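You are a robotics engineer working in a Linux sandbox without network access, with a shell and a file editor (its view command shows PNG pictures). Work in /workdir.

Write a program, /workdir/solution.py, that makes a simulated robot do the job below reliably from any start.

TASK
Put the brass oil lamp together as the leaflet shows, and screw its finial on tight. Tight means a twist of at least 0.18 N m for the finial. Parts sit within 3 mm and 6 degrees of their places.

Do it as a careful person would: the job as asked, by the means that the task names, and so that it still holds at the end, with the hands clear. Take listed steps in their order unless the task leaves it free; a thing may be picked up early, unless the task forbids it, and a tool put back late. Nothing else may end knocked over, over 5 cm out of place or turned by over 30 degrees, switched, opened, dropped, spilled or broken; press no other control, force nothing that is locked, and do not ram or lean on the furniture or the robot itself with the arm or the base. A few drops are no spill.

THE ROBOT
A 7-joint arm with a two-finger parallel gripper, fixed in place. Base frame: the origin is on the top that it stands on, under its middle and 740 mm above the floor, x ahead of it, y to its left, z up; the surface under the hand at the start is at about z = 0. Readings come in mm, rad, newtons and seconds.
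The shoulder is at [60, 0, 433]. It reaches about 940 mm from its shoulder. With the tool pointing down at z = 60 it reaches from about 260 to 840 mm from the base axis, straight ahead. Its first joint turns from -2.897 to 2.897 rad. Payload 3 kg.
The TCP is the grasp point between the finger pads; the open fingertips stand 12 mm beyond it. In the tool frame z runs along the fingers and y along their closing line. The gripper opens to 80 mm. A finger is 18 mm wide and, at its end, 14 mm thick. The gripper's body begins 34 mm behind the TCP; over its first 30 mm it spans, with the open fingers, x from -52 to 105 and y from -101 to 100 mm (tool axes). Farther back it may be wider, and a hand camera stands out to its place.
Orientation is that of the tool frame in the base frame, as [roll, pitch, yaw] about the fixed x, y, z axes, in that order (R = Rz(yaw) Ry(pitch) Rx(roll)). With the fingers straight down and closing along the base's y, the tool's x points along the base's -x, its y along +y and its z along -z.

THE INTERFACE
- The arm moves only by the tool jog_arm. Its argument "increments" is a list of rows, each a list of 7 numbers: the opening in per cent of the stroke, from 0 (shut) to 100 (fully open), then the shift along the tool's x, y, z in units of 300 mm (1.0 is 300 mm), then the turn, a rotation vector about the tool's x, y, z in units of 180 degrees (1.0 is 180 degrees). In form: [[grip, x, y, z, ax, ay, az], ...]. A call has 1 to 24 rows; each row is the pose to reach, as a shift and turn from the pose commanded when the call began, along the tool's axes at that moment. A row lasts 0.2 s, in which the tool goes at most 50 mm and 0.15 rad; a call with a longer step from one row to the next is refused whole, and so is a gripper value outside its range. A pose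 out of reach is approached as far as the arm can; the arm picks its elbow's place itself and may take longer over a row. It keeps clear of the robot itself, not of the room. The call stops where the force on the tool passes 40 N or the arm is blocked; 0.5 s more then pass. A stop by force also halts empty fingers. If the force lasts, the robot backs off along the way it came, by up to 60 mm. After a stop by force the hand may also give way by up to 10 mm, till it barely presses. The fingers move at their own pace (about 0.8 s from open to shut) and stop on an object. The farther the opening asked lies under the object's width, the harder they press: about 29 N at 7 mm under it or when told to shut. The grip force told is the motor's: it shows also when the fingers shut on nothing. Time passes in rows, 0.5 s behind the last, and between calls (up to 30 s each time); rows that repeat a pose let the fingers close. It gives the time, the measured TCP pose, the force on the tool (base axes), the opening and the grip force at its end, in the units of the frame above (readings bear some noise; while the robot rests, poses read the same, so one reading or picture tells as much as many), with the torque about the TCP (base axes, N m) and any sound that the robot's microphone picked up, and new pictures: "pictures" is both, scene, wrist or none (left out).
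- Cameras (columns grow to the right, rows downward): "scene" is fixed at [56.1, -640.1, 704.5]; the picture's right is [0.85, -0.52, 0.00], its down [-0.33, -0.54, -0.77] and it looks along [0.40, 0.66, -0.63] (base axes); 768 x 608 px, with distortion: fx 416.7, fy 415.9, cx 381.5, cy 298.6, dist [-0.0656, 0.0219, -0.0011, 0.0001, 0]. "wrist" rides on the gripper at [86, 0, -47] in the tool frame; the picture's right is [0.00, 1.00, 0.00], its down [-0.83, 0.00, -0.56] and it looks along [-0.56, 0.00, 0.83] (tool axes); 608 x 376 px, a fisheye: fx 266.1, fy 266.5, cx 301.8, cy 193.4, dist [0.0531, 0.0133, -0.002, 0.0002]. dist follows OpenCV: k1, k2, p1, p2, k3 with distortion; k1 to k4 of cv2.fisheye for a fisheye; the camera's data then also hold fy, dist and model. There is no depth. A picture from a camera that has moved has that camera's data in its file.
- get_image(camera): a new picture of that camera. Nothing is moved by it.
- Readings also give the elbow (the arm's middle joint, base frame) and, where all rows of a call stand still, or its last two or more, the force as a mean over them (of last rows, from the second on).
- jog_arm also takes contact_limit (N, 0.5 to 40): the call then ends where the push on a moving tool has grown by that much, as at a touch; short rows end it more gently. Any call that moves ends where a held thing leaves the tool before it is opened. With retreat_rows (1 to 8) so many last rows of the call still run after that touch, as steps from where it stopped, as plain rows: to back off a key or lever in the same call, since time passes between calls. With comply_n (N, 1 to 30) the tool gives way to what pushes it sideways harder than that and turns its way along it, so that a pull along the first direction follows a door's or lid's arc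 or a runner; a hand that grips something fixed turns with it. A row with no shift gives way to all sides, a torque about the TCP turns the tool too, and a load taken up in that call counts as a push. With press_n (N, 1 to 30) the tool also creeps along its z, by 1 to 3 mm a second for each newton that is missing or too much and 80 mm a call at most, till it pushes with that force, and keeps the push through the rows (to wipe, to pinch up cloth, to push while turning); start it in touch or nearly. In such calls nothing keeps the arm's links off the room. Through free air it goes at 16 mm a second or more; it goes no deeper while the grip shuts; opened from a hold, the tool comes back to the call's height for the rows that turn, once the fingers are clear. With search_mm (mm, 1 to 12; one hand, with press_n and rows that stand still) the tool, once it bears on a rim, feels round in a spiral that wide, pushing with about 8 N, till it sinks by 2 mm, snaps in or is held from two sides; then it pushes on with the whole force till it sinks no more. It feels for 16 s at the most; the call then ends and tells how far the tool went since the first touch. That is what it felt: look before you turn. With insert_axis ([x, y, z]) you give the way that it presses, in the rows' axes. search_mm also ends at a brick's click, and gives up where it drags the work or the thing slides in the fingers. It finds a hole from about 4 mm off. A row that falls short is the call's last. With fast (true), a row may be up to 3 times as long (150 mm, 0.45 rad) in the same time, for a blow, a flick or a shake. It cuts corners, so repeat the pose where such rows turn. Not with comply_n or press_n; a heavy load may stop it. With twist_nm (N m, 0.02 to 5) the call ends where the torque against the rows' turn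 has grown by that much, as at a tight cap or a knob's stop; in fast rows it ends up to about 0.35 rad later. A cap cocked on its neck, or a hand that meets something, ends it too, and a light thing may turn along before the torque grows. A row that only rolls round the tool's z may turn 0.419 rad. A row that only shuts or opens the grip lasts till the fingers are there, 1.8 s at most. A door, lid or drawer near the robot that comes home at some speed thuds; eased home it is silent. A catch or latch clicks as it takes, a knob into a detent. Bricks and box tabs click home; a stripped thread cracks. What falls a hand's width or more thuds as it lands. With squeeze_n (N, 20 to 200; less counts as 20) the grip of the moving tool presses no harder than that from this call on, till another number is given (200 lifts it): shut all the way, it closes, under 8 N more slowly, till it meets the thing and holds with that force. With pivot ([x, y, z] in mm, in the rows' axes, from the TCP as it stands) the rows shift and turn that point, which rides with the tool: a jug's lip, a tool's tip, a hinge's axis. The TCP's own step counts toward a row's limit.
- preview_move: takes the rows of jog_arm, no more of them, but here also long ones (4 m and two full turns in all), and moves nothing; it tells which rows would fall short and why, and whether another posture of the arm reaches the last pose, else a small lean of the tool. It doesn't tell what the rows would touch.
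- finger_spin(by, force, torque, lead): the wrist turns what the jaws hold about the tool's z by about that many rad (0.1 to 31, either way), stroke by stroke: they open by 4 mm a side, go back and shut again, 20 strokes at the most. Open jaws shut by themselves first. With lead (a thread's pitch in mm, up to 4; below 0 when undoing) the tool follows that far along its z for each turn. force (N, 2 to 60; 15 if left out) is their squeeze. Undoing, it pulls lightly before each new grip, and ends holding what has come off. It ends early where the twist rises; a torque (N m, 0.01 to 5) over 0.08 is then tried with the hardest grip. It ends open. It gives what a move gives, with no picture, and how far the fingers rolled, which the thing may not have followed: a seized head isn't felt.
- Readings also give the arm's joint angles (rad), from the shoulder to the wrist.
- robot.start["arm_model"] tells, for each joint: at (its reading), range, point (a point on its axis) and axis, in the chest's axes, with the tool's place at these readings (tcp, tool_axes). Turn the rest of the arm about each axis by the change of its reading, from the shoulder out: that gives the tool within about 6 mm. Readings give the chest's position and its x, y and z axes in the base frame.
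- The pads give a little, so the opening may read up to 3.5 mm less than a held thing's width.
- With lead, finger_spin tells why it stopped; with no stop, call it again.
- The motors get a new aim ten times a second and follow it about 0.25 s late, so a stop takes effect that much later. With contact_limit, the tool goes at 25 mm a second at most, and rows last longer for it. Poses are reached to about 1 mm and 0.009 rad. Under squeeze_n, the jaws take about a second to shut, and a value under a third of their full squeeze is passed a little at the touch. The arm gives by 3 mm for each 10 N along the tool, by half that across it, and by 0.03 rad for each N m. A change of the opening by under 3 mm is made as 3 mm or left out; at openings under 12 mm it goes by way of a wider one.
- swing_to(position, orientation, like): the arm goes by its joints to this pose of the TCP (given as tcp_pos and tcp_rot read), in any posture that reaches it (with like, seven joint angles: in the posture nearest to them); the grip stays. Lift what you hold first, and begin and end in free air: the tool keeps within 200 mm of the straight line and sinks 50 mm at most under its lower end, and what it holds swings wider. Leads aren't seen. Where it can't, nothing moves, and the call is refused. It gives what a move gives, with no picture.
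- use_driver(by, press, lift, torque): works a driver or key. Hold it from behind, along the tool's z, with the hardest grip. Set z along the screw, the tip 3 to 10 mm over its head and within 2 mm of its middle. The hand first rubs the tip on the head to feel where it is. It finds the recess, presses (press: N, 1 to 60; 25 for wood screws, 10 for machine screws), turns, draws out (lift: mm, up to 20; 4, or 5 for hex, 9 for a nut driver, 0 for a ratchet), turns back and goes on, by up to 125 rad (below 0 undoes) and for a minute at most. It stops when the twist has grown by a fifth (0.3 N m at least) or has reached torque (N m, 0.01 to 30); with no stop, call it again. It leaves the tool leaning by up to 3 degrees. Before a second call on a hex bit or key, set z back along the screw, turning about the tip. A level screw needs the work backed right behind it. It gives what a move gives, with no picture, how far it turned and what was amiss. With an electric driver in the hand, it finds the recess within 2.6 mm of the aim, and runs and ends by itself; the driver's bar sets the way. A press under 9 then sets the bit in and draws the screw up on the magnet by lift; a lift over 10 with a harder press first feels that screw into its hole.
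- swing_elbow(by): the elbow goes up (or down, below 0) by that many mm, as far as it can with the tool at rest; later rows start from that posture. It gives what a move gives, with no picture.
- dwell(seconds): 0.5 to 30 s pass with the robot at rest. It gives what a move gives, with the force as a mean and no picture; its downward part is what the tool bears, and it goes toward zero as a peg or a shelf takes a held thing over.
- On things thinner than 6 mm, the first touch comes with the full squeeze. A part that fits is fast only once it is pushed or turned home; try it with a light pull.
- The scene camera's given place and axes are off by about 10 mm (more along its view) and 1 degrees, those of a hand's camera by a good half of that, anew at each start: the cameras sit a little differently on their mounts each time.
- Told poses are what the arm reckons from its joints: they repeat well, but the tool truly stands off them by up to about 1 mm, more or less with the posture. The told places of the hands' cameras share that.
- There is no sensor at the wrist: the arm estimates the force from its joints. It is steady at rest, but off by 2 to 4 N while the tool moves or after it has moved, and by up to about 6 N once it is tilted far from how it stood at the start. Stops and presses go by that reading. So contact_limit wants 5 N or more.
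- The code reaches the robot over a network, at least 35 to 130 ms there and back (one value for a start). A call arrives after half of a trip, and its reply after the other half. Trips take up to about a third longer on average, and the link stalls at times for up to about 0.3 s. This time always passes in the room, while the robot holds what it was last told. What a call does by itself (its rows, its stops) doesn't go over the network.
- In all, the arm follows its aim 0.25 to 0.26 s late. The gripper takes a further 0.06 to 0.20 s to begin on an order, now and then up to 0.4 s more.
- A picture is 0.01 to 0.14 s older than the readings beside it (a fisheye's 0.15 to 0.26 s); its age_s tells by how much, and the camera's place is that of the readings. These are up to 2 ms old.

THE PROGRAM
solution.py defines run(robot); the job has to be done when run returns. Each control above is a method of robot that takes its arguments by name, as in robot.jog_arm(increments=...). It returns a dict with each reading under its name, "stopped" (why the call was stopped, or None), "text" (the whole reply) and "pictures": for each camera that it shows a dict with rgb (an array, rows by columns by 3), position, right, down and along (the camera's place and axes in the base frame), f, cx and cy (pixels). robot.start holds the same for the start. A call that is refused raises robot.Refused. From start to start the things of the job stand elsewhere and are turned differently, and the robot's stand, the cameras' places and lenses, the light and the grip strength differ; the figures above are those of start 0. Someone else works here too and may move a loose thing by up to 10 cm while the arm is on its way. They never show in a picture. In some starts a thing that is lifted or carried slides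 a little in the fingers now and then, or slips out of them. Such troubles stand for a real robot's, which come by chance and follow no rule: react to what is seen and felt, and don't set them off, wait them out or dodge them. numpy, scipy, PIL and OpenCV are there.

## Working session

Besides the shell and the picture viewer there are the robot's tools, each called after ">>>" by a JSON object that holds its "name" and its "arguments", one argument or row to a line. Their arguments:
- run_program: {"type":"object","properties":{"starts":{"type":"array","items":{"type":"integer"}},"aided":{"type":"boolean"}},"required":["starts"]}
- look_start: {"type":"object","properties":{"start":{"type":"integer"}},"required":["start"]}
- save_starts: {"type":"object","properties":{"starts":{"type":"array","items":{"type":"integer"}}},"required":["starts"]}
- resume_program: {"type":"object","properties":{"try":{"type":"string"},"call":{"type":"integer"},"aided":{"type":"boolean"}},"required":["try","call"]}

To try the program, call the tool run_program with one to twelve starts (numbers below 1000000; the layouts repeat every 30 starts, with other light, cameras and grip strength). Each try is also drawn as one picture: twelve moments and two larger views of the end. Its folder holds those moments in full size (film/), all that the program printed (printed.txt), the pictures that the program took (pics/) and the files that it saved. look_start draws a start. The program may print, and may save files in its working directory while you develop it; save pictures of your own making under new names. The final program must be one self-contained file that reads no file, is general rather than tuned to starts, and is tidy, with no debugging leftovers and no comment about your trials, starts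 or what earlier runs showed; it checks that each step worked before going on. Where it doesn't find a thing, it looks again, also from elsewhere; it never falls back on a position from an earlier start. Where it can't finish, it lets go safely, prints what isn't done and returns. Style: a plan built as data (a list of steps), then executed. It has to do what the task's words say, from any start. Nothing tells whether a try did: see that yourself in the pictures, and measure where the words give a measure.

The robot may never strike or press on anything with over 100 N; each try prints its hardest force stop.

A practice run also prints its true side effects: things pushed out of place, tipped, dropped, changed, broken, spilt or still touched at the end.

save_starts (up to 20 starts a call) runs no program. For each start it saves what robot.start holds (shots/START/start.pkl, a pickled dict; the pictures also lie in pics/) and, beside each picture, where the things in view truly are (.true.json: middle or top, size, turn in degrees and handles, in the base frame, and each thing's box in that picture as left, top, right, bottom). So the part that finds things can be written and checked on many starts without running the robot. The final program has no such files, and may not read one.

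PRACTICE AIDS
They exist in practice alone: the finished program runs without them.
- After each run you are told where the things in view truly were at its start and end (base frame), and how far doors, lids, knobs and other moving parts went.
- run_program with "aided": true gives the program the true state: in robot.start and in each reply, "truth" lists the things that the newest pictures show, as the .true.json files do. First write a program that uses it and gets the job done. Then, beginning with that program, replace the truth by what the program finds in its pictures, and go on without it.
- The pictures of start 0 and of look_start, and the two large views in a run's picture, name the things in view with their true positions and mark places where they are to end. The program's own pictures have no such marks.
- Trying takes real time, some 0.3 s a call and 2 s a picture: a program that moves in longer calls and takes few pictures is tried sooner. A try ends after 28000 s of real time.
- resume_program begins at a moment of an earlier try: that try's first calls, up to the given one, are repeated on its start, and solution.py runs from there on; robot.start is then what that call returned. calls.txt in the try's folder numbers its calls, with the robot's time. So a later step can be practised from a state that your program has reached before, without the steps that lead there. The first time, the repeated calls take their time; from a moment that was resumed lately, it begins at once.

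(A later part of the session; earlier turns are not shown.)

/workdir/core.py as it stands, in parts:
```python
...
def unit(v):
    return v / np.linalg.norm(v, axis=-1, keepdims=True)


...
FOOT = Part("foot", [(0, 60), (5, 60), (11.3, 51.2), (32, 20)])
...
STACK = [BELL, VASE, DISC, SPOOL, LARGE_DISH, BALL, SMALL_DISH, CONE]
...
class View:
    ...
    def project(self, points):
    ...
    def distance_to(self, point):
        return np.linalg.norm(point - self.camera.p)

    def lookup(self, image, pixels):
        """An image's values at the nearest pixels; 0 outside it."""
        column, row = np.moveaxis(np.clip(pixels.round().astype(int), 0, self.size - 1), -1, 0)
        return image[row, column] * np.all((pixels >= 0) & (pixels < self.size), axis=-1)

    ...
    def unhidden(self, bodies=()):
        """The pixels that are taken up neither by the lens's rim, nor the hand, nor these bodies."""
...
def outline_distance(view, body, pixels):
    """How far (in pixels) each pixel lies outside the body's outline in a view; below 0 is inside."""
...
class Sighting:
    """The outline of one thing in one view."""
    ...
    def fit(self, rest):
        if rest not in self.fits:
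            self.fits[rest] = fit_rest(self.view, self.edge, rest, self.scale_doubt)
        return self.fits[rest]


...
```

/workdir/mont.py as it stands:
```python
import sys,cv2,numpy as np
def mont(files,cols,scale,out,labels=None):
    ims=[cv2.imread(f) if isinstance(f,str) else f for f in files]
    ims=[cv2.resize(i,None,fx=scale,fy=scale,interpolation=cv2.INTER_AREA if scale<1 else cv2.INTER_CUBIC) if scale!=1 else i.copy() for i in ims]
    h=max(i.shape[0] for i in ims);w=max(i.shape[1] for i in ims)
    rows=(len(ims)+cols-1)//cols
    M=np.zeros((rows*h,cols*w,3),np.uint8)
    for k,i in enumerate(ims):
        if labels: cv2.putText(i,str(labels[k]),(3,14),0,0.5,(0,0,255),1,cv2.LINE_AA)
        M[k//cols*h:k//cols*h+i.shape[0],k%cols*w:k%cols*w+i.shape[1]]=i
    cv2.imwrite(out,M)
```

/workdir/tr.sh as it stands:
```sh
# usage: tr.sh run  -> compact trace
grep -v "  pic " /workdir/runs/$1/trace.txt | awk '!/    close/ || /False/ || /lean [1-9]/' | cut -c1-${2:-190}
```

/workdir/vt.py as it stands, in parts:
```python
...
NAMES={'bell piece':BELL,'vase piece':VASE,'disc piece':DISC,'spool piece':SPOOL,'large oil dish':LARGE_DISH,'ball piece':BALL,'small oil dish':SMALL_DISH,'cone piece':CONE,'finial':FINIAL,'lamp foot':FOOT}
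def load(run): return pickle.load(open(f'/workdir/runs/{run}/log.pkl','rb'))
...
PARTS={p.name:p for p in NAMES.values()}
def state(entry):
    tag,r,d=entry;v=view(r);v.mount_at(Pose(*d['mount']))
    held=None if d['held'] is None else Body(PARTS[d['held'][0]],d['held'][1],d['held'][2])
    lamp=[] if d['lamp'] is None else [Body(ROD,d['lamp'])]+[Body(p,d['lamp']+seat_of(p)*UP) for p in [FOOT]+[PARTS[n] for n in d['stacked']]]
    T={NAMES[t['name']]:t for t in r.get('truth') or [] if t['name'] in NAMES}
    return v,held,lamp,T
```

```bash
cd /workdir && export OMP_NUM_THREADS=1; (python tmp/wreplay.py 342 590 950 | cut -c1-200 > tmp/o1.txt &  python tmp/wreplay.py 345 300 600 | cut -c1-200 > tmp/o2.txt; wait); sed 's/np.float64//g' tmp/o1.txt; echo; sed 's/np.float64//g' tmp/o2.txt; grep STAGED runs/044_start345/trace.txt
```

```text
66 595 look_down_on [('spool', [372.0, 289.0, 12.0], (1.6))] TRUE [372.0, 289.0, 12.0] 90
67 602 take [('spool', [372.0, 289.0, 12.0], (1.6))] TRUE [372.0, 289.0, 12.0] 90
68 606 take [('spool', [372.0, 289.0, 12.0], (1.6))] TRUE [372.0, 289.0, 12.0] 90
69 621 take [('spool', [373.0, 288.0, 12.0], (1.6))] TRUE [372.0, 289.0, 12.0] 90
70 636 take [('spool', [371.0, 289.0, 12.0], (1.6))] TRUE [372.0, 289.0, 12.0] 90
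71 639 take [('spool', [372.0, 288.0, 12.0], (1.6))] TRUE [372.0, 289.0, 12.0] 90
72 651 take [('spool', [373.0, 289.0, 12.0], (1.6))] TRUE [372.0, 289.0, 12.0] 90
73 658 take [('spool', [373.0, 289.0, 12.0], (1.6))] TRUE [372.0, 289.0, 12.0] 90
74 662 take [('spool', [372.0, 289.0, 12.0], (1.6))] TRUE [372.0, 289.0, 12.0] 90
76 684 put_down [('spool', [384.0, 213.0, 12.0], (1.6))] TRUE [384.0, 213.0, 12.0] 90
77 696 take [('spool', [385.0, 213.0, 12.0], (1.6))] TRUE [384.0, 213.0, 12.0] 90
78 700 take [('spool', [385.0, 213.0, 12.0], (1.6))] TRUE [384.0, 213.0, 12.0] 90
79 714 take [('spool', [384.0, 213.0, 12.0], (1.6))] TRUE [384.0, 213.0, 12.0] 90
80 718 take [('spool', [384.0, 213.0, 12.0], (1.6))] TRUE [384.0, 213.0, 12.0] 90
82 749 put_down [] TRUE [385.0, -326.0, 12.0] 0
83 767 look_down_on [('spool', [384.0, -323.0, 12.0], (0.0))] TRUE [385.0, -326.0, 12.0] 0
84 780 take [('spool', [385.0, -326.0, 12.0], (0.0))] TRUE [385.0, -326.0, 12.0] 0
85 783 take [('spool', [385.0, -326.0, 12.0], (0.0))] TRUE [385.0, -326.0, 12.0] 0
87 808 sits_at [] TRUE [397.0, -327.0, 12.0] 90
88 811 sits_at [] TRUE [397.0, -327.0, 12.0] 90
89 814 sits_at [] TRUE [397.0, -327.0, 12.0] 90
90 823 look_down_on [('spool', [398.0, -326.0, 12.0], (1.6))] TRUE [397.0, -327.0, 12.0] 90
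91 837 take [('spool', [396.0, -326.0, 12.0], (1.6))] TRUE [397.0, -327.0, 12.0] 90
92 848 take [('spool', [397.0, -327.0, 12.0], (1.6))] TRUE [397.0, -327.0, 12.0] 90
93 852 take [('spool', [397.0, -327.0, 12.0], (1.6))] TRUE [397.0, -327.0, 12.0] 90
94 862 take [('spool', [397.0, -327.0, 12.0], (1.6))] TRUE [397.0, -327.0, 12.0] 90
95 873 take [('spool', [397.0, -327.0, 12.0], (1.6))] TRUE [397.0, -327.0, 12.0] 90
96 876 take [('spool', [397.0, -327.0, 12.0], (1.6))] TRUE [397.0, -327.0, 12.0] 90
97 890 take [('spool', [396.0, -326.0, 12.0], (1.6))] TRUE [397.0, -327.0, 12.0] 90
98 901 take [('spool', [397.0, -327.0, 12.0], (1.6))] TRUE [397.0, -327.0, 12.0] 90
99 912 take [('spool', [397.0, -327.0, 12.0], (1.6))] TRUE [397.0, -327.0, 12.0] 90
100 922 take [('spool', [397.0, -327.0, 12.0], (1.6))] TRUE [397.0, -327.0, 12.0] 90
101 935 take [('spool', [396.0, -327.0, 12.0], (1.6))] TRUE [397.0, -327.0, 12.0] 90
102 938 take [('spool', [397.0, -327.0, 12.0], (1.6))] TRUE [397.0, -327.0, 12.0] 90

38 304 sight [] TRUE [559.0, 122.0, 235.0] 1
39 326 sits_at [] TRUE [527.0, 131.0, 86.0] 0
40 336 take [('spool', [478.0, 40.0, 12.0], (0.0))] TRUE [477.0, 41.0, 12.0] 0
41 339 take [('spool', [477.0, 40.0, 12.0], (0.0))] TRUE [477.0, 41.0, 12.0] 0
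43 348  [] TRUE [477.0, 41.0, 133.0] 0
44 369 look_down_on [] TRUE [714.0, 151.0, 12.0] 90
45 374 look_down_on [] TRUE [714.0, 151.0, 12.0] 90
46 378 look_down_on [('spool', [702.0, 152.0, 12.0], (1.6))] TRUE [714.0, 151.0, 12.0] 90
47 390 take [('spool', [716.0, 151.0, 12.0], (1.6))] TRUE [714.0, 151.0, 12.0] 90
48 398 take [('spool', [716.0, 150.0, 12.0], (1.6))] TRUE [714.0, 151.0, 12.0] 90
49 400 take [('spool', [716.0, 150.0, 12.0], (1.6))] TRUE [714.0, 151.0, 12.0] 90
51 418 take [('spool', [713.0, 147.0, 12.0], (1.6))] TRUE [712.0, 146.0, 12.0] 90
52 431 take [('spool', [713.0, 147.0, 12.0], (1.6))] TRUE [712.0, 146.0, 12.0] 90
53 434 take [('spool', [712.0, 147.0, 12.0], (1.6))] TRUE [712.0, 146.0, 12.0] 90
54 445 take [('spool', [714.0, 146.0, 12.0], (1.6))] TRUE [712.0, 146.0, 12.0] 90
55 456 take [('spool', [712.0, 146.0, 12.0], (1.6))] TRUE [712.0, 146.0, 12.0] 90
56 460 take [('spool', [713.0, 146.0, 12.0], (1.6))] TRUE [712.0, 146.0, 12.0] 90
57 471 take [('spool', [714.0, 146.0, 12.0], (1.6))] TRUE [712.0, 146.0, 12.0] 90
58 481 take [('spool', [713.0, 146.0, 12.0], (1.6))] TRUE [712.0, 146.0, 12.0] 90
59 485 take [('spool', [713.0, 147.0, 12.0], (1.6))] TRUE [712.0, 146.0, 12.0] 90
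60 496 take [('spool', [714.0, 146.0, 12.0], (1.6))] TRUE [712.0, 146.0, 12.0] 90
61 507 take [('spool', [712.0, 146.0, 12.0], (1.6))] TRUE [712.0, 146.0, 12.0] 90
62 510 take [('spool', [713.0, 146.0, 12.0], (1.6))] TRUE [712.0, 146.0, 12.0] 90
63 522 take [('spool', [714.0, 146.0, 12.0], (1.6))] TRUE [712.0, 146.0, 12.0] 90
64 525 take [('spool', [714.0, 146.0, 12.0], (1.6))] TRUE [712.0, 146.0, 12.0] 90
66 545 sits_at [('spool', [718.0, 141.0, 12.0], (0.0))] TRUE [718.0, 142.0, 12.0] 180
67 569 take [('spool', [719.0, 142.0, 12.0], (0.0))] TRUE [718.0, 142.0, 12.0] 180
68 572 take [('spool', [719.0, 142.0, 12.0], (0.0))] TRUE [718.0, 142.0, 12.0] 180
70 584 sight [] TRUE [517.0, 163.0, 241.0] 180
 169.8 STAGED vase high [623.3 187.9 126.4]
 248.8 STAGED disc high [531.6  15.  155. ]
 362.1 STAGED spool leaflet [741.6 151.3  35.3]
 640.7 STAGED large dish leaflet [652.1 108.   36.2]
 852.6 STAGED small dish foot [440.2 106.4  32.6]
 940.0 STAGED cone high [618.1 201.5 164.1]
1049.2 STAGED finial high [689.  139.7 165.6]
```

```bash
cd /workdir && export OMP_NUM_THREADS=1; t(){ echo "== $1"; sh tr.sh 044_start$1 180 | awk "/STAGED $2/{f=1} f{print} f&&/sits_at $2 True/{exit}" | grep -v "X visit\|X travel\|X check_hold\|detour\|height" | cut -c1-175; }; t 334 "small dish"; t 332 disc; t 330 vase; t 330 cone; t 330 spool
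```

```text
== 334
 883.8 STAGED small dish neighbour [ 225.2 -324.9   17.7]
 886.2 search ['finial', 'cone', 'small dish']
 896.5   ! jog_arm thread>fetch>take>move tcp [ 222.7 -320.7   28.1] gap 34.5 F [-2.6, -0.9, 1.4] stopped in row 10: the force on the tool changed by as much as was asked; the
 896.5   X take Failure the fingers met something on their way to the small dish
 898.5 sits_at small dish False real 1096 q [-1.   0.4 -0.1  2.3 -0.   1.1 -0. ]
 909.2   ! jog_arm thread>fetch>take>move tcp [ 222.9 -320.8   28.3] gap 34.5 F [-1.0, 0.9, 1.9] stopped in row 10: the force on the tool changed by as much as was asked; the 
 909.2   X take Failure the fingers met something on their way to the small dish
 911.2 sits_at small dish False real 1110 q [-1.6  0.4  0.3  2.4  0.2  1.   0.3]
 922.9   ! jog_arm thread>fetch>take>move tcp [ 224.  -321.4   28.5] gap 34.5 F [-2.7, -2.1, -2.3] stopped in row 9: the force on the tool changed by as much as was asked; the
 922.9   X take Failure the fingers met something on their way to the small dish
 924.9 sits_at small dish False real 1123 q [-1.7  0.5  0.7  2.4 -0.8  1.2  0. ]
 944.5   ! jog_arm thread>fetch>take>move tcp [ 223.8 -319.9   28.8] gap 34.2 F [-3.1, 0.2, -1.2] stopped in row 10: the force on the tool changed by as much as was asked; the
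 944.5   X take Failure the fingers met something on their way to the small dish
 946.5 sits_at small dish False real 1139 q [ 0.5  0.8 -1.1  2.9 -0.1  0.  -1.2]
 966.2 take small dish threading_grips True q [-1.   0.4 -0.1  2.3  0.   1.1 -0. ] tilt 0.72 gap 21.8 N 23.9
 970.8     close small dish moved [ 0.4 -0.4  1.1] lean 6 err [ 0.4 -0.5 -0.7] tilt 3
 974.8 sight lamp [ 412.9 -227.2    0. ] [-0.1 -0.2] q [-1.1  0.3  0.3  2.2  0.2  1.2  0.4]
 981.8 enter [  0.2  -0.4 199.4]
 993.7 sits_at small dish True real 1196 q [-1.2  0.2  0.4  2.4  0.3  0.8 -2.4]
== 332
 326.0 STAGED disc high [249.2 343.5 152.4]
 328.0 search ['ball', 'small dish', 'large dish', 'cone', 'spool', 'disc']
 345.0 take disc threading_grips True q [1.1 0.6 0.  2.  0.  1.2 0. ] tilt 0.72 gap 44.6 N 40.0
 347.8     close disc moved [-1.  -0.9  0.3] lean 9 err [ 0.2 -0.5  0.2] tilt 180
 353.8 sight lamp [295.4 227.5   0. ] [ 0.4 -0.5] q [ 1.3  0.2 -0.3  2.4 -0.2  1.3 -0.3]
 360.5 enter [  0.4   0.2 200.7]
 361.6   ! jog_arm thread>move tcp [295.9 230.9 211.3] gap 44.6 F [-1.0, -0.9, -0.9] stopped in row 3: the force on the tool changed by as much as was asked; the commanded pos
 362.7   ! jog_arm thread>move tcp [296.  230.8 209.3] gap 44.6 F [-0.7, -1.4, 1.0] stopped in row 2: the force on the tool changed by as much as was asked; the commanded pose
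 364.1 sits_at disc False real 527 q [ 1.3  0.2 -0.3  2.4 -0.3  1.4 -0.3]
 375.7   ! jog_arm thread>fetch>put_down>move tcp [296.8 398.6  17. ] gap 44.6 F [-2.1, -0.8, 1.1] stopped in row 8: the force on the tool changed by as much as was asked; the
 379.2 put_down [('disc', array([294.7, 394.3,   6. ]), array([0., 0., 1.]))]
 396.5 take disc threading_grips True q [0.5 0.6 0.4 2.  0.2 1.1 0.4] tilt 0.73 gap 44.8 N 40.0
 399.6     close disc moved [-1.3  0.   1.3] lean 13 err [0.2 0.3 1.2] tilt 180
 405.6   ! swing off True [ 0.9  0.  -0.1  2.5 -0.1  1.2  0.1] [ 0.6  0.   0.2  2.5 -0.1  1.2  0.1]
 412.5     close disc moved [ 0.  -0.1 -1. ] lean 4 err [0.4 0.2 0.8] tilt 179
 412.5 sight lamp [295.5 227.6   0. ] [ 0.5 -0.4] q [ 2.2 -0.  -1.1  2.6 -0.7  1.1 -0.5]
 418.8   ! jog_arm thread>enter>move tcp [294.8 230.6 223.5] gap 44.8 F [-2.3, -1.0, 1.6] stopped in row 6: the force on the tool changed by as much as was asked; the commande
 423.7   ! jog_arm thread>enter tcp [293.6 230.7 214. ] gap 44.8 F [-1.8, -1.2, 2.3] stopped in row 3: it sank and bears again, or is held from two sides; the commanded pose i
 423.7 enter [ -0.3   0.3 198.3]
 424.8   ! jog_arm thread>move tcp [293.5 230.4 208.4] gap 44.8 F [-1.8, -0.9, -0.6] stopped in row 3: the force on the tool changed by as much as was asked; the commanded pos
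 443.5 sits_at disc True real 621 q [ 0.5  0.3  0.1  2.4  0.1  0.7 -2.9]
== 330
 162.1 STAGED vase foot [460.9 207.7  32.4]
 166.8 search ['finial', 'small dish', 'ball', 'large dish', 'disc', 'cone', 'spool', 'vase']
 172.0   X take OutOfReach no pose for it is in reach and clear
 188.2   X take Failure the fingers did not close on the vase as they should
 190.2 sits_at vase False real 310 q [ 0.6  0.5 -0.1  2.1 -0.1  0.9 -0.2]
 191.3   X take OutOfReach no pose for it is in reach and clear
 215.4   X take Failure the fingers did not close on the vase as they should
 217.6 sits_at vase False real 343 q [-0.4  0.6  0.6  2.4 -1.3  0.2 -2.5]
 240.4 take vase moving_grips True q [-0.5  0.8  0.8  2.2  0.3  0.7  0.9] tilt 0.75 gap 35.3 N 38.7
 258.0 put_down [('finial', array([730.9, 254.8,  13.5]), array([-0.9,  0.4,  0. ])), ('vase', array([438.9, 370.4,  15. ]), array([0., 0., 1.]))]
 279.9 take vase threading_grips True q [ 1.7  0.8 -0.7  2.1 -0.3  0.7 -0.9] tilt 0.72 gap 35.5 N 39.0
 283.2     close vase moved [-0.1 -0.2  0.2] lean 1 err [-0.1 -0.1  0.1] tilt 0
 283.2 sight lamp [404.1 173.8   0. ] [-0.9 -0.2] q [ 0.9  0.3 -0.3  2.2 -0.2  1.3 -0.3]
 289.7 enter [  0.    0.3 200.9]
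 306.2 sits_at vase True real 438 q [-0.   0.5  0.3  2.3  0.1  0.6 -2.6]
== 330
 945.8 STAGED cone high [346.7 273.1 166. ]
 947.6 search ['finial', 'cone']
 962.8   ! jog_arm thread>fetch>take>leave>move tcp [335.2 264.  105.4] gap 0.0 F [0.7, 0.1, 1.5] stopped in row 9: the held thing left the tool; the commanded pose is now the
 964.6   X take Failure the cone slipped out of the fingers
 979.6 sits_at cone False real 1200 q [ 0.4  0.2  0.1  2.2  0.   1.  -3.1]
 990.8 take cone threading_grips False q [ 1.7  0.5 -0.6  2.4 -0.3  0.8 -0.5] tilt 0.72 gap 46.0 N 0.1
1008.6   ! jog_arm thread>fetch>stand_up>take>leave>move tcp [282.9 297.9  64.1] gap 0.0 F [1.4, -0.5, 1.1] stopped in row 5: the held thing left the tool; the commanded pose 
1010.0   X take Failure the cone slipped out of the fingers
1019.6   ! swing off True [-0.4 -0.   0.6  2.6  0.5  0.7 -2.4] [-0.1 -0.   0.2  2.6  0.5  0.7 -2.4]
1023.7 sits_at cone False real 1243 q [ 0.5  0.2  0.1  2.3 -0.2  1.  -3.4]
1041.4 take cone moving_grips True q [ 0.6  0.4  0.2  2.5  0.1  0.8 -2.9] tilt -0.52 gap 28.9 N 39.0
1057.8 put_down [('finial', array([731.1, 254.5,  13.5]), array([-0.9,  0.4,  0. ])), ('cone', array([408.2, 396.1,   6. ]), array([0., 0., 1.]))]
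1073.3   ! jog_arm thread>fetch>take>leave>move tcp [407.6 397.3 136.4] gap 0.0 F [0.0, -0.7, 0.6] stopped in row 12: the held thing left the tool; the commanded pose is now t
1074.6   X take Failure the cone slipped out of the fingers
1093.4 sits_at cone False real 1320 q [-0.   0.2  0.3  2.4  0.2  0.9 -2.7]
1105.8 take cone threading_grips False q [ 2.   0.9 -0.9  2.3 -0.2  0.3 -1.2] tilt 0.72 gap 46.0 N 0.0
1129.7 take cone moving_grips True q [-0.   0.8  0.8  2.3  0.1  0.2 -1.5] tilt -0.52 gap 28.3 N 38.4
1141.8   ! jog_arm thread>fetch>stand_up>put_down>move tcp [430.2 370.7  17.1] gap 28.3 F [1.8, 0.3, 2.8] stopped in row 10: the force on the tool changed by as much as was as
1145.3 put_down [('finial', array([733.5, 252.2,  13.5]), array([-0.9,  0.4,  0. ]))]
1149.2 search ['finial', 'cone']
1165.0 take cone threading_grips True q [0.6 0.8 0.1 1.6 0.  1.4 0.2] tilt 0.72 gap 29.1 N 39.0
1167.9     close cone moved [ 0.2  0.1 -1.4] lean 1 err [ 0.1 -0.2 -1.2] tilt 0
1167.9 sight lamp [404.3 173.8   0. ] [-0.7 -0.2] q [0.4 0.3 0.  2.1 0.1 1.4 0.1]
1174.3 enter [ -0.3  -0.1 200.5]
1186.2 sits_at cone True real 1432 q [-0.8 -0.5  1.1  2.9  1.2  0.8 -2.2]
== 330
 417.8 STAGED spool leaflet [677.7  55.1  35.8]
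 425.6 search ['finial', 'small dish', 'ball', 'large dish', 'cone', 'spool']
 437.0 take spool moving_grips False q [ 1.   0.6 -0.4  2.2  1.7  0.2 -1.7] tilt -0.40 gap 40.1 N 0.0
 445.7 take spool moving_grips False q [ 0.6  1.  -0.2  1.3 -0.1  1.7 -0.2] tilt 0.90 gap 40.1 N 0.0
 455.9 take spool moving_grips False q [ 1.   0.6 -0.4  2.2  1.7  0.2 -1.7] tilt -0.40 gap 40.1 N 0.2
 463.7 take spool moving_grips False q [ 0.5  0.7 -0.1  1.8 -0.1  1.2 -3.3] tilt -0.52 gap 40.1 N 0.1
 483.8 take spool moving_grips True q [ 0.5  0.6 -0.1  2.1 -0.   0.7 -0.3] tilt 0.20 gap 22.4 N 38.8
 496.4 put_down [('finial', array([730.7, 254.5,  13.5]), array([-0.9,  0.4,  0. ])), ('spool', array([469.6, 303.6,  12. ]), array([-0., -1.,  0.]))]
 509.7 take spool moving_grips False q [ 1.1  0.5 -0.4  2.3  1.5  0.5 -2.2] tilt -0.40 gap 40.5 N 0.0
 529.3 take spool moving_grips True q [ 0.4  0.6  0.4  2.  -0.7  1.1 -3.4] tilt -0.52 gap 23.0 N 39.1
 548.0 put_down [('finial', array([730.7, 254.5,  13.5]), array([-0.9,  0.4,  0. ])), ('spool', array([378., 332.,  12.]), array([0., 0., 1.]))]
 566.1 take spool threading_grips True q [ 1.2  0.6 -0.2  2.  -0.2  1.2 -0.4] tilt 0.72 gap 23.2 N 38.8
 569.2 sight lamp [404.2 173.9   0. ] [-0.8 -0.1] q [ 0.6  0.3 -0.1  2.1 -0.1  1.4 -0.1]
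 576.1 enter [  0.4  -0.5 200.2]
 592.1 sits_at spool True real 746 q [-0.   0.4  0.3  2.4  0.1  0.7 -2.7]
```

View /workdir/runs/044_start336/film.png

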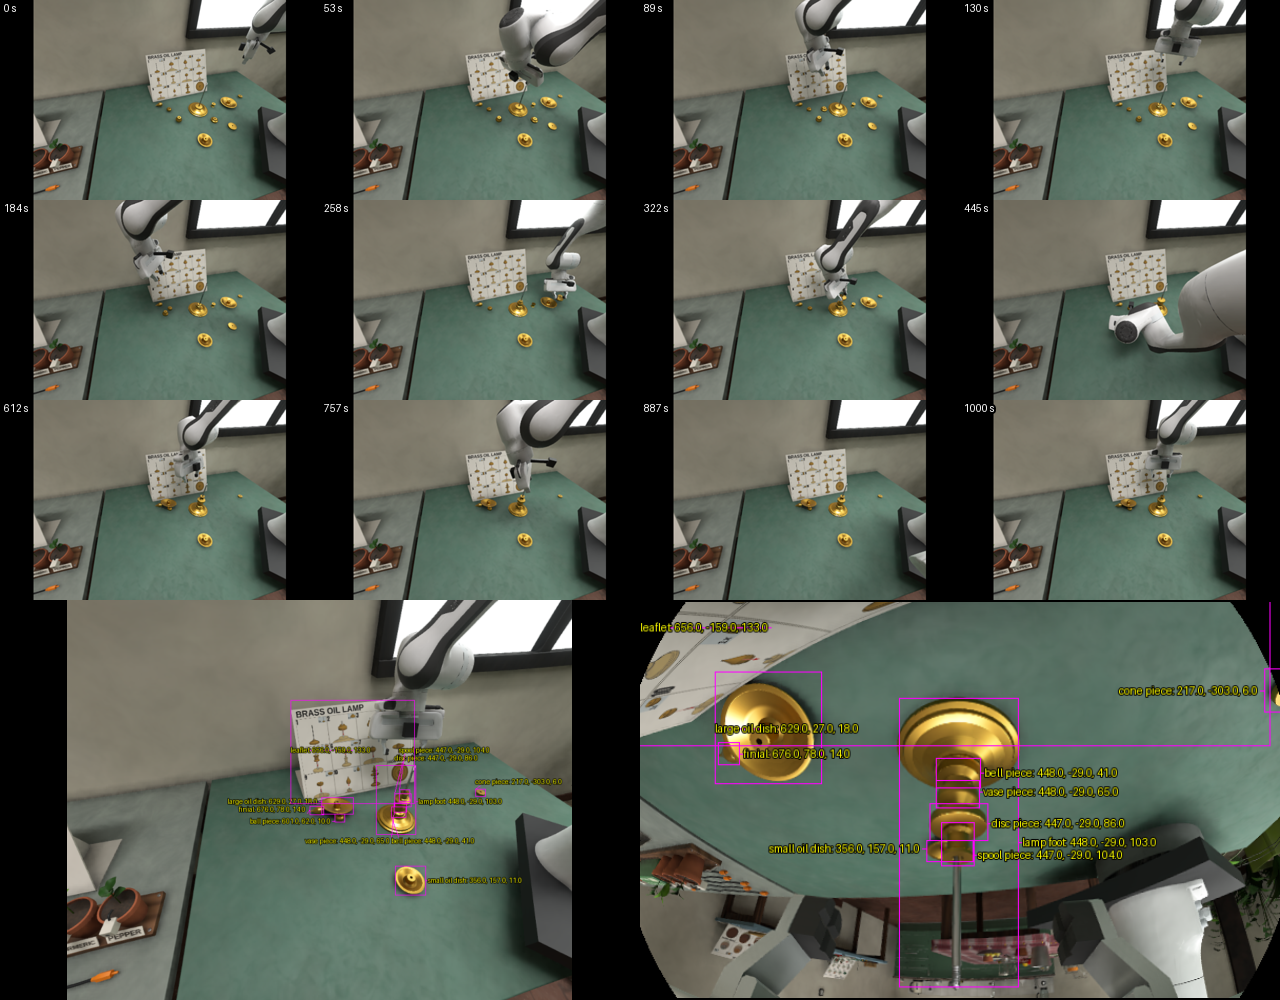

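```bash
cd /workdir && cat > tmp/flip.py <<'E'
import sys; sys.path.insert(0,'/workdir')
from vt import *
import glob,os
from multiprocessing import Pool
np.set_printoptions(suppress=True,precision=1,linewidth=200)
def one(run):
    L=load(os.path.basename(run));out=[];seq={}
    for i,e in enumerate(L):
        tag,r,d=e
        T={NAMES[t['name']]:t for t in r.get('truth') or [] if t['name'] in NAMES}
        for p,t in T.items():
            if p is FOOT: continue
            k=('lamp' if p.name in d['stacked'] else 'air' if t['centre'][2]>40 else 'table',int(round(t['tilt']/10)*10))
            s=seq.setdefault(p.name,[])
            if k[0]!='air' and (not s or s[-1]!=k): s.append(k)
    for n,s in seq.items():
        if any(k[1]>20 and not(n=='finial' and k[1]==90) for k in s): out.append('%s %s %s'%(os.path.basename(run),n,' '.join('%s%d'%(k[0][0],k[1]) for k in s)))
    return out
with Pool(2) as P:
    for o in P.imap(one,sorted(r for r in glob.glob('/workdir/runs/0[34]*') if os.path.exists(r+'/log.pkl') and int(os.path.basename(r)[:3])>=32)):
        for l in o: print(l)
E
OMP_NUM_THREADS=1 python tmp/flip.py
```

```text
032_start29 spool t0 t90 t180 l180
033_start20 cone t0 t90 t0 l0
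034_start133 spool t0 t90 t0 l0
041_start237 finial t90 t0 t120
041_start238 vase t0 t120 t0 l0
044_start330 vase t0 t120 t0 l0
044_start330 spool t0 t90 t0 l0
044_start330 cone t0 t180 t0 t180 t0 l0
044_start332 disc t0 t180 l180
044_start332 cone t0 t180 t0 l0
044_start334 vase t0 t180 t90 t120 t0 l0
044_start336 spool t0 t90 t180 l180
044_start342 spool t0 t90 t0 t90 t0 l0
044_start342 ball t0 t180 l180
044_start342 cone t0 t90 t180 t0 l0
044_start342 finial t90 t120 t90 t0
044_start345 spool t0 t90 t180 l180
044_start348 spool t0 t90 t180 l180
044_start348 finial t90 t0 t120 t90 t0
044_start357 ball t0 t180 l180
```

```bash
cd /workdir && cat > tmp/flip2.py <<'E'
import sys; sys.path.insert(0,'/workdir')
from vt import *
import glob,os
from multiprocessing import Pool
np.set_printoptions(suppress=True,precision=1,linewidth=200)
part=PARTS[sys.argv[1]]
def one(run):
    L=load(os.path.basename(run));out=[]
    for i,e in enumerate(L):
        tag,r,d=e
        if d['lamp'] is None or d['held'] is not None or len(d['stacked'])!=STACK.index(part) or not tag.endswith(('take','put_down','look_down_on')): continue
        v,held,lamp,T=state(e);t=T.get(part)
        if t is None or t['centre'][2]>20 or 5<t['tilt']<175: continue
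        un=v.unhidden(lamp);c=v.project(np.array(t['centre']))
        b=min(v.blobs,key=lambda b:np.linalg.norm(b.edge.mean(0)-c))
        whole=b.on_table.mean()>0.7 and v.lookup(un,b.edge).mean()>0.85
        s='%s %d %s tilt %d cam %.0f steep %.2f'%(os.path.basename(run),i,tag.split('>')[-1],t['tilt'],v.distance_to(np.array(t['centre'])),unit(v.camera.p-t['centre'])[2])
        rests=(part.rests[0],part.rests[-1])
        if whole:
            S=Sighting(v,b.edge[b.on_table],0.0);f=[S.fit(r) for r in rests]
            s+=' cost %.2f %.2f  diff %.2f'%(f[0].cost,f[1].cost-rests[1].doubt,f[1].cost-rests[1].doubt-f[0].cost)
            s+=' inset %.2f %.2f'%tuple(np.median(outline_distance(v,x.body,S.edge)) for x in f)
        out.append(s)
    return out
with Pool(2) as P:
    for o in P.imap(one,sorted(glob.glob('/workdir/runs/044*')+glob.glob('/workdir/runs/041*'))):
        for l in o: print(l)
E
OMP_NUM_THREADS=1 python tmp/flip2.py disc | grep cost | sort -k7 -n | cut -c5-
```

```text
start238 49 take tilt 0 cam 118 steep 1.00 cost -0.74 0.39  diff 1.12 inset 0.73 -1.74
start239 17 take tilt 0 cam 124 steep 1.00 cost -0.84 0.29  diff 1.12 inset 0.64 -1.59
start332 36 take tilt 0 cam 126 steep 1.00 cost -0.54 -0.16  diff 0.38 inset 0.93 -1.27
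start357 38 take tilt 0 cam 129 steep 0.75 cost -0.28 0.05  diff 0.33 inset 0.91 -1.65
start122 17 take tilt 0 cam 134 steep 1.00 cost -0.65 -0.32  diff 0.33 inset 0.82 -1.07
start235 17 take tilt 0 cam 134 steep 1.00 cost -0.81 -0.18  diff 0.62 inset 0.72 -1.23
start237 17 take tilt 0 cam 134 steep 1.00 cost -0.85 -0.34  diff 0.51 inset 0.74 -1.16
start342 40 take tilt 0 cam 134 steep 0.74 cost -0.31 0.04  diff 0.35 inset 0.84 -1.71
start342 44 take tilt 0 cam 134 steep 0.74 cost -0.29 0.04  diff 0.32 inset 0.83 -1.76
start229 16 take tilt 0 cam 136 steep 1.00 cost -1.04 -0.13  diff 0.91 inset 0.53 -1.32
start259 16 take tilt 0 cam 136 steep 1.00 cost -1.07 -0.03  diff 1.04 inset 0.50 -1.39
start257 17 take tilt 0 cam 137 steep 1.00 cost -0.57 -0.70  diff -0.12 inset 0.90 -0.91
start345 36 take tilt 0 cam 137 steep 0.97 cost -0.61 -0.37  diff 0.24 inset 0.81 -1.12
start234 17 take tilt 0 cam 138 steep 1.00 cost -0.78 -0.32  diff 0.47 inset 0.72 -1.09
start236 17 take tilt 0 cam 138 steep 1.00 cost -1.10 0.15  diff 1.26 inset 0.35 -1.47
start345 29 take tilt 0 cam 138 steep 0.99 cost -0.94 -0.02  diff 0.91 inset 0.53 -1.29
start242 18 take tilt 0 cam 140 steep 1.00 cost -0.82 -0.37  diff 0.44 inset 0.72 -1.03
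start332 41 take tilt 180 cam 140 steep 0.96 cost -0.72 -0.26  diff 0.46 inset 0.71 -1.15
start332 47 take tilt 180 cam 141 steep 0.97 cost -0.67 -0.26  diff 0.41 inset 0.68 -1.06
start332 45 put_down tilt 180 cam 142 steep 0.98 cost -0.90 -0.28  diff 0.63 inset 0.61 -1.13
start336 34 take tilt 0 cam 142 steep 0.97 cost -0.83 -0.41  diff 0.42 inset 0.58 -0.82
start353 32 take tilt 0 cam 142 steep 0.98 cost -0.76 -0.32  diff 0.44 inset 0.71 -1.07
start336 27 take tilt 0 cam 143 steep 0.99 cost -0.58 -0.54  diff 0.04 inset 0.81 -0.90
start348 27 take tilt 0 cam 144 steep 0.93 cost -0.99 -0.18  diff 0.82 inset 0.26 -1.18
start357 40 put_down tilt 0 cam 145 steep 0.81 cost -0.82 -0.02  diff 0.80 inset 0.26 -1.35
start227 17 take tilt 0 cam 146 steep 1.00 cost -0.79 -0.71  diff 0.09 inset 0.69 -0.91
start357 42 take tilt 0 cam 147 steep 0.98 cost -1.02 -0.23  diff 0.79 inset 0.47 -1.19
start348 31 take tilt 0 cam 148 steep 0.98 cost -0.98 -0.44  diff 0.54 inset 0.58 -1.01
start357 33 take tilt 0 cam 148 steep 0.98 cost -1.02 -0.34  diff 0.68 inset 0.46 -1.11
start334 48 take tilt 0 cam 149 steep 0.98 cost -0.82 -0.57  diff 0.26 inset 0.66 -0.90
start339 27 take tilt 0 cam 150 steep 0.98 cost -0.90 -0.49  diff 0.41 inset 0.58 -1.01
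start339 32 take tilt 0 cam 150 steep 0.98 cost 1.00 0.70  diff -0.30 inset 13.04 11.47
start348 29 put_down tilt 0 cam 151 steep 0.98 cost -1.10 -0.42  diff 0.68 inset 0.41 -1.05
start330 41 take tilt 0 cam 152 steep 0.98 cost -0.90 -0.55  diff 0.35 inset 0.61 -0.91
start330 36 take tilt 0 cam 153 steep 0.98 cost -0.94 -0.49  diff 0.45 inset 0.56 -0.92
start342 35 take tilt 0 cam 153 steep 0.98 cost -0.83 -0.52  diff 0.31 inset 0.61 -0.87
start342 51 take tilt 0 cam 153 steep 0.98 cost -0.95 -0.43  diff 0.51 inset 0.51 -1.01
start342 58 take tilt 0 cam 153 steep 0.98 cost -0.98 -0.40  diff 0.58 inset 0.51 -1.00
start336 32 take tilt 0 cam 159 steep 0.80 cost -0.62 -0.22  diff 0.41 inset 0.48 -1.25
start238 48 take tilt 0 cam 182 steep 0.94 cost -1.11 -0.42  diff 0.68 inset 0.02 -1.02
start239 16 take tilt 0 cam 188 steep 0.97 cost -1.08 -0.81  diff 0.27 inset 0.34 -0.64
start332 35 take tilt 0 cam 192 steep 0.93 cost -1.12 -0.55  diff 0.57 inset 0.00 -0.94
start357 37 take tilt 0 cam 196 steep 0.90 cost -0.99 -0.57  diff 0.41 inset 0.00 -0.88
start122 16 take tilt 0 cam 199 steep 0.93 cost -1.10 -0.57  diff 0.52 inset 0.00 -0.94
start235 16 take tilt 0 cam 199 steep 0.97 cost -1.13 -1.00  diff 0.13 inset 0.39 -0.50
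start237 16 take tilt 0 cam 199 steep 0.98 cost -1.05 -1.09  diff -0.05 inset 0.44 -0.42
start259 15 take tilt 0 cam 201 steep 0.98 cost -0.94 -1.09  diff -0.15 inset 0.49 -0.36
start342 39 take tilt 0 cam 201 steep 0.89 cost -0.93 -0.69  diff 0.25 inset 0.10 -0.79
start229 15 take tilt 0 cam 202 steep 0.97 cost -1.01 -1.04  diff -0.03 inset 0.43 -0.41
start257 16 take tilt 0 cam 203 steep 0.97 cost -0.83 -1.26  diff -0.43 inset 0.66 -0.18
start342 43 take tilt 0 cam 203 steep 0.89 cost -0.95 -0.64  diff 0.31 inset 0.03 -0.78
start234 16 take tilt 0 cam 204 steep 0.97 cost -1.03 -0.86  diff 0.17 inset 0.31 -0.51
start236 16 take tilt 0 cam 204 steep 0.97 cost -1.20 -0.65  diff 0.55 inset 0.05 -0.80
start242 17 take tilt 0 cam 204 steep 0.94 cost -1.14 -0.62  diff 0.52 inset -0.08 -0.88
start345 34 take tilt 0 cam 206 steep 0.96 cost -0.86 -0.80  diff 0.06 inset 0.32 -0.49
start227 16 take tilt 0 cam 211 steep 0.97 cost -0.84 -1.16  diff -0.32 inset 0.59 -0.18
start345 33 take tilt 0 cam 215 steep 0.99 cost -0.80 -1.23  diff -0.43 inset 0.71 -0.03
start345 35 take tilt 0 cam 215 steep 0.99 cost -0.86 -1.24  diff -0.38 inset 0.57 -0.17
start345 28 take tilt 0 cam 217 steep 1.00 cost -0.94 -1.20  diff -0.26 inset 0.51 -0.24
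start332 46 take tilt 180 cam 218 steep 0.99 cost -0.95 -1.10  diff -0.15 inset 0.44 -0.28
start332 40 take tilt 180 cam 219 steep 0.99 cost -1.06 -1.18  diff -0.12 inset 0.42 -0.30
start348 26 take tilt 0 cam 220 steep 0.97 cost -1.11 -0.98  diff 0.14 inset 0.24 -0.49
start353 31 take tilt 0 cam 220 steep 0.99 cost -1.09 -1.18  diff -0.09 inset 0.41 -0.30
start336 31 take tilt 0 cam 221 steep 0.99 cost -0.80 -1.20  diff -0.40 inset 0.61 -0.10
start336 33 take tilt 0 cam 221 steep 0.99 cost -0.87 -1.27  diff -0.40 inset 0.58 -0.08
start336 26 take tilt 0 cam 223 steep 1.00 cost -0.93 -1.22  diff -0.29 inset 0.50 -0.18
start348 30 take tilt 0 cam 226 steep 0.99 cost -1.06 -1.18  diff -0.12 inset 0.42 -0.25
start357 32 take tilt 0 cam 226 steep 0.99 cost -1.03 -1.19  diff -0.16 inset 0.43 -0.24
start357 41 take tilt 0 cam 226 steep 0.99 cost -0.94 -1.21  diff -0.26 inset 0.51 -0.16
start334 47 take tilt 0 cam 229 steep 0.99 cost -1.06 -1.25  diff -0.19 inset 0.44 -0.21
start339 26 take tilt 0 cam 229 steep 0.99 cost -1.16 -1.24  diff -0.08 inset 0.36 -0.30
start339 31 take tilt 0 cam 230 steep 0.99 cost 1.00 0.70  diff -0.30 inset 7.53 6.89
start330 35 take tilt 0 cam 232 steep 0.99 cost -1.18 -1.23  diff -0.05 inset 0.36 -0.28
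start330 40 take tilt 0 cam 232 steep 0.99 cost -1.12 -1.22  diff -0.10 inset 0.37 -0.26
start342 50 take tilt 0 cam 232 steep 0.99 cost -0.89 -1.18  diff -0.29 inset 0.53 -0.10
start342 57 take tilt 0 cam 232 steep 0.99 cost -0.96 -1.22  diff -0.26 inset 0.49 -0.16
start342 34 take tilt 0 cam 233 steep 0.99 cost -0.83 -1.25  diff -0.41 inset 0.60 -0.04
start345 32 look_down_on tilt 0 cam 327 steep 1.00 cost -0.71 -1.00  diff -0.29 inset 0.55 0.23
start336 30 look_down_on tilt 0 cam 333 steep 1.00 cost -0.75 -1.02  diff -0.28 inset 0.53 0.23
start332 39 look_down_on tilt 180 cam 334 steep 0.99 cost -1.07 -1.26  diff -0.19 inset 0.36 0.05
start357 36 look_down_on tilt 0 cam 338 steep 1.00 cost -0.79 -1.05  diff -0.25 inset 0.47 0.18
start339 30 look_down_on tilt 0 cam 341 steep 1.00 cost 1.00 0.70  diff -0.30 inset 4.43 4.14
start330 39 look_down_on tilt 0 cam 343 steep 1.00 cost -1.03 -1.21  diff -0.18 inset 0.35 0.08
start342 38 look_down_on tilt 0 cam 343 steep 1.00 cost -0.66 -0.93  diff -0.27 inset 0.54 0.27
start342 49 look_down_on tilt 0 cam 579 steep 0.59 cost -0.60 -0.55  diff 0.05 inset -0.28 -0.44
start342 56 look_down_on tilt 0 cam 669 steep 0.51 cost -0.59 -0.52  diff 0.07 inset -0.29 -0.42
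```

```bash
cd /workdir && ls && wc -l src/* && cat mk.sh && cat tmp/sub.py && awk 'length>120' core.py
```

```text
all_truth.txt
body.py
cam.py
core.py
dev_job.py
dev_stage.py
dev_t1.py
dev_tail.py
dev_truth.py
exp_base.py
job.py
kin0.py
mk.sh
mont.py
pics
runs
shots
solution.py
src
start0
tmp
tr.sh
vt.py
   19 src/a_head.py
  222 src/b_body.py
  147 src/c_parts.py
  313 src/d_see.py
  248 src/e_arm.py
  227 src/f_world.py
  536 src/g_job.py
 1712 total
cd /workdir; cat src/a_head.py src/b_body.py src/c_parts.py src/d_see.py src/e_arm.py src/f_world.py src/g_job.py > core.py
cat core.py dev_tail.py > solution.py
def sub(f,a,b):
    f='/workdir/src/'+f;s=open(f).read();assert s.count(a)==1,(f,a,s.count(a));open(f,'w').write(s.replace(a,b))
def cut(f,a,b,new):
    f='/workdir/src/'+f;s=open(f).read();i=s.index(a);j=s.index(b,i) if b else len(s);open(f,'w').write(s[:i]+new+s[j:])
            if len(stretch) > 25 and np.linalg.norm(self.edge[stretch[0]] - self.edge[stretch[-1]]) < 0.45 * len(stretch):
```

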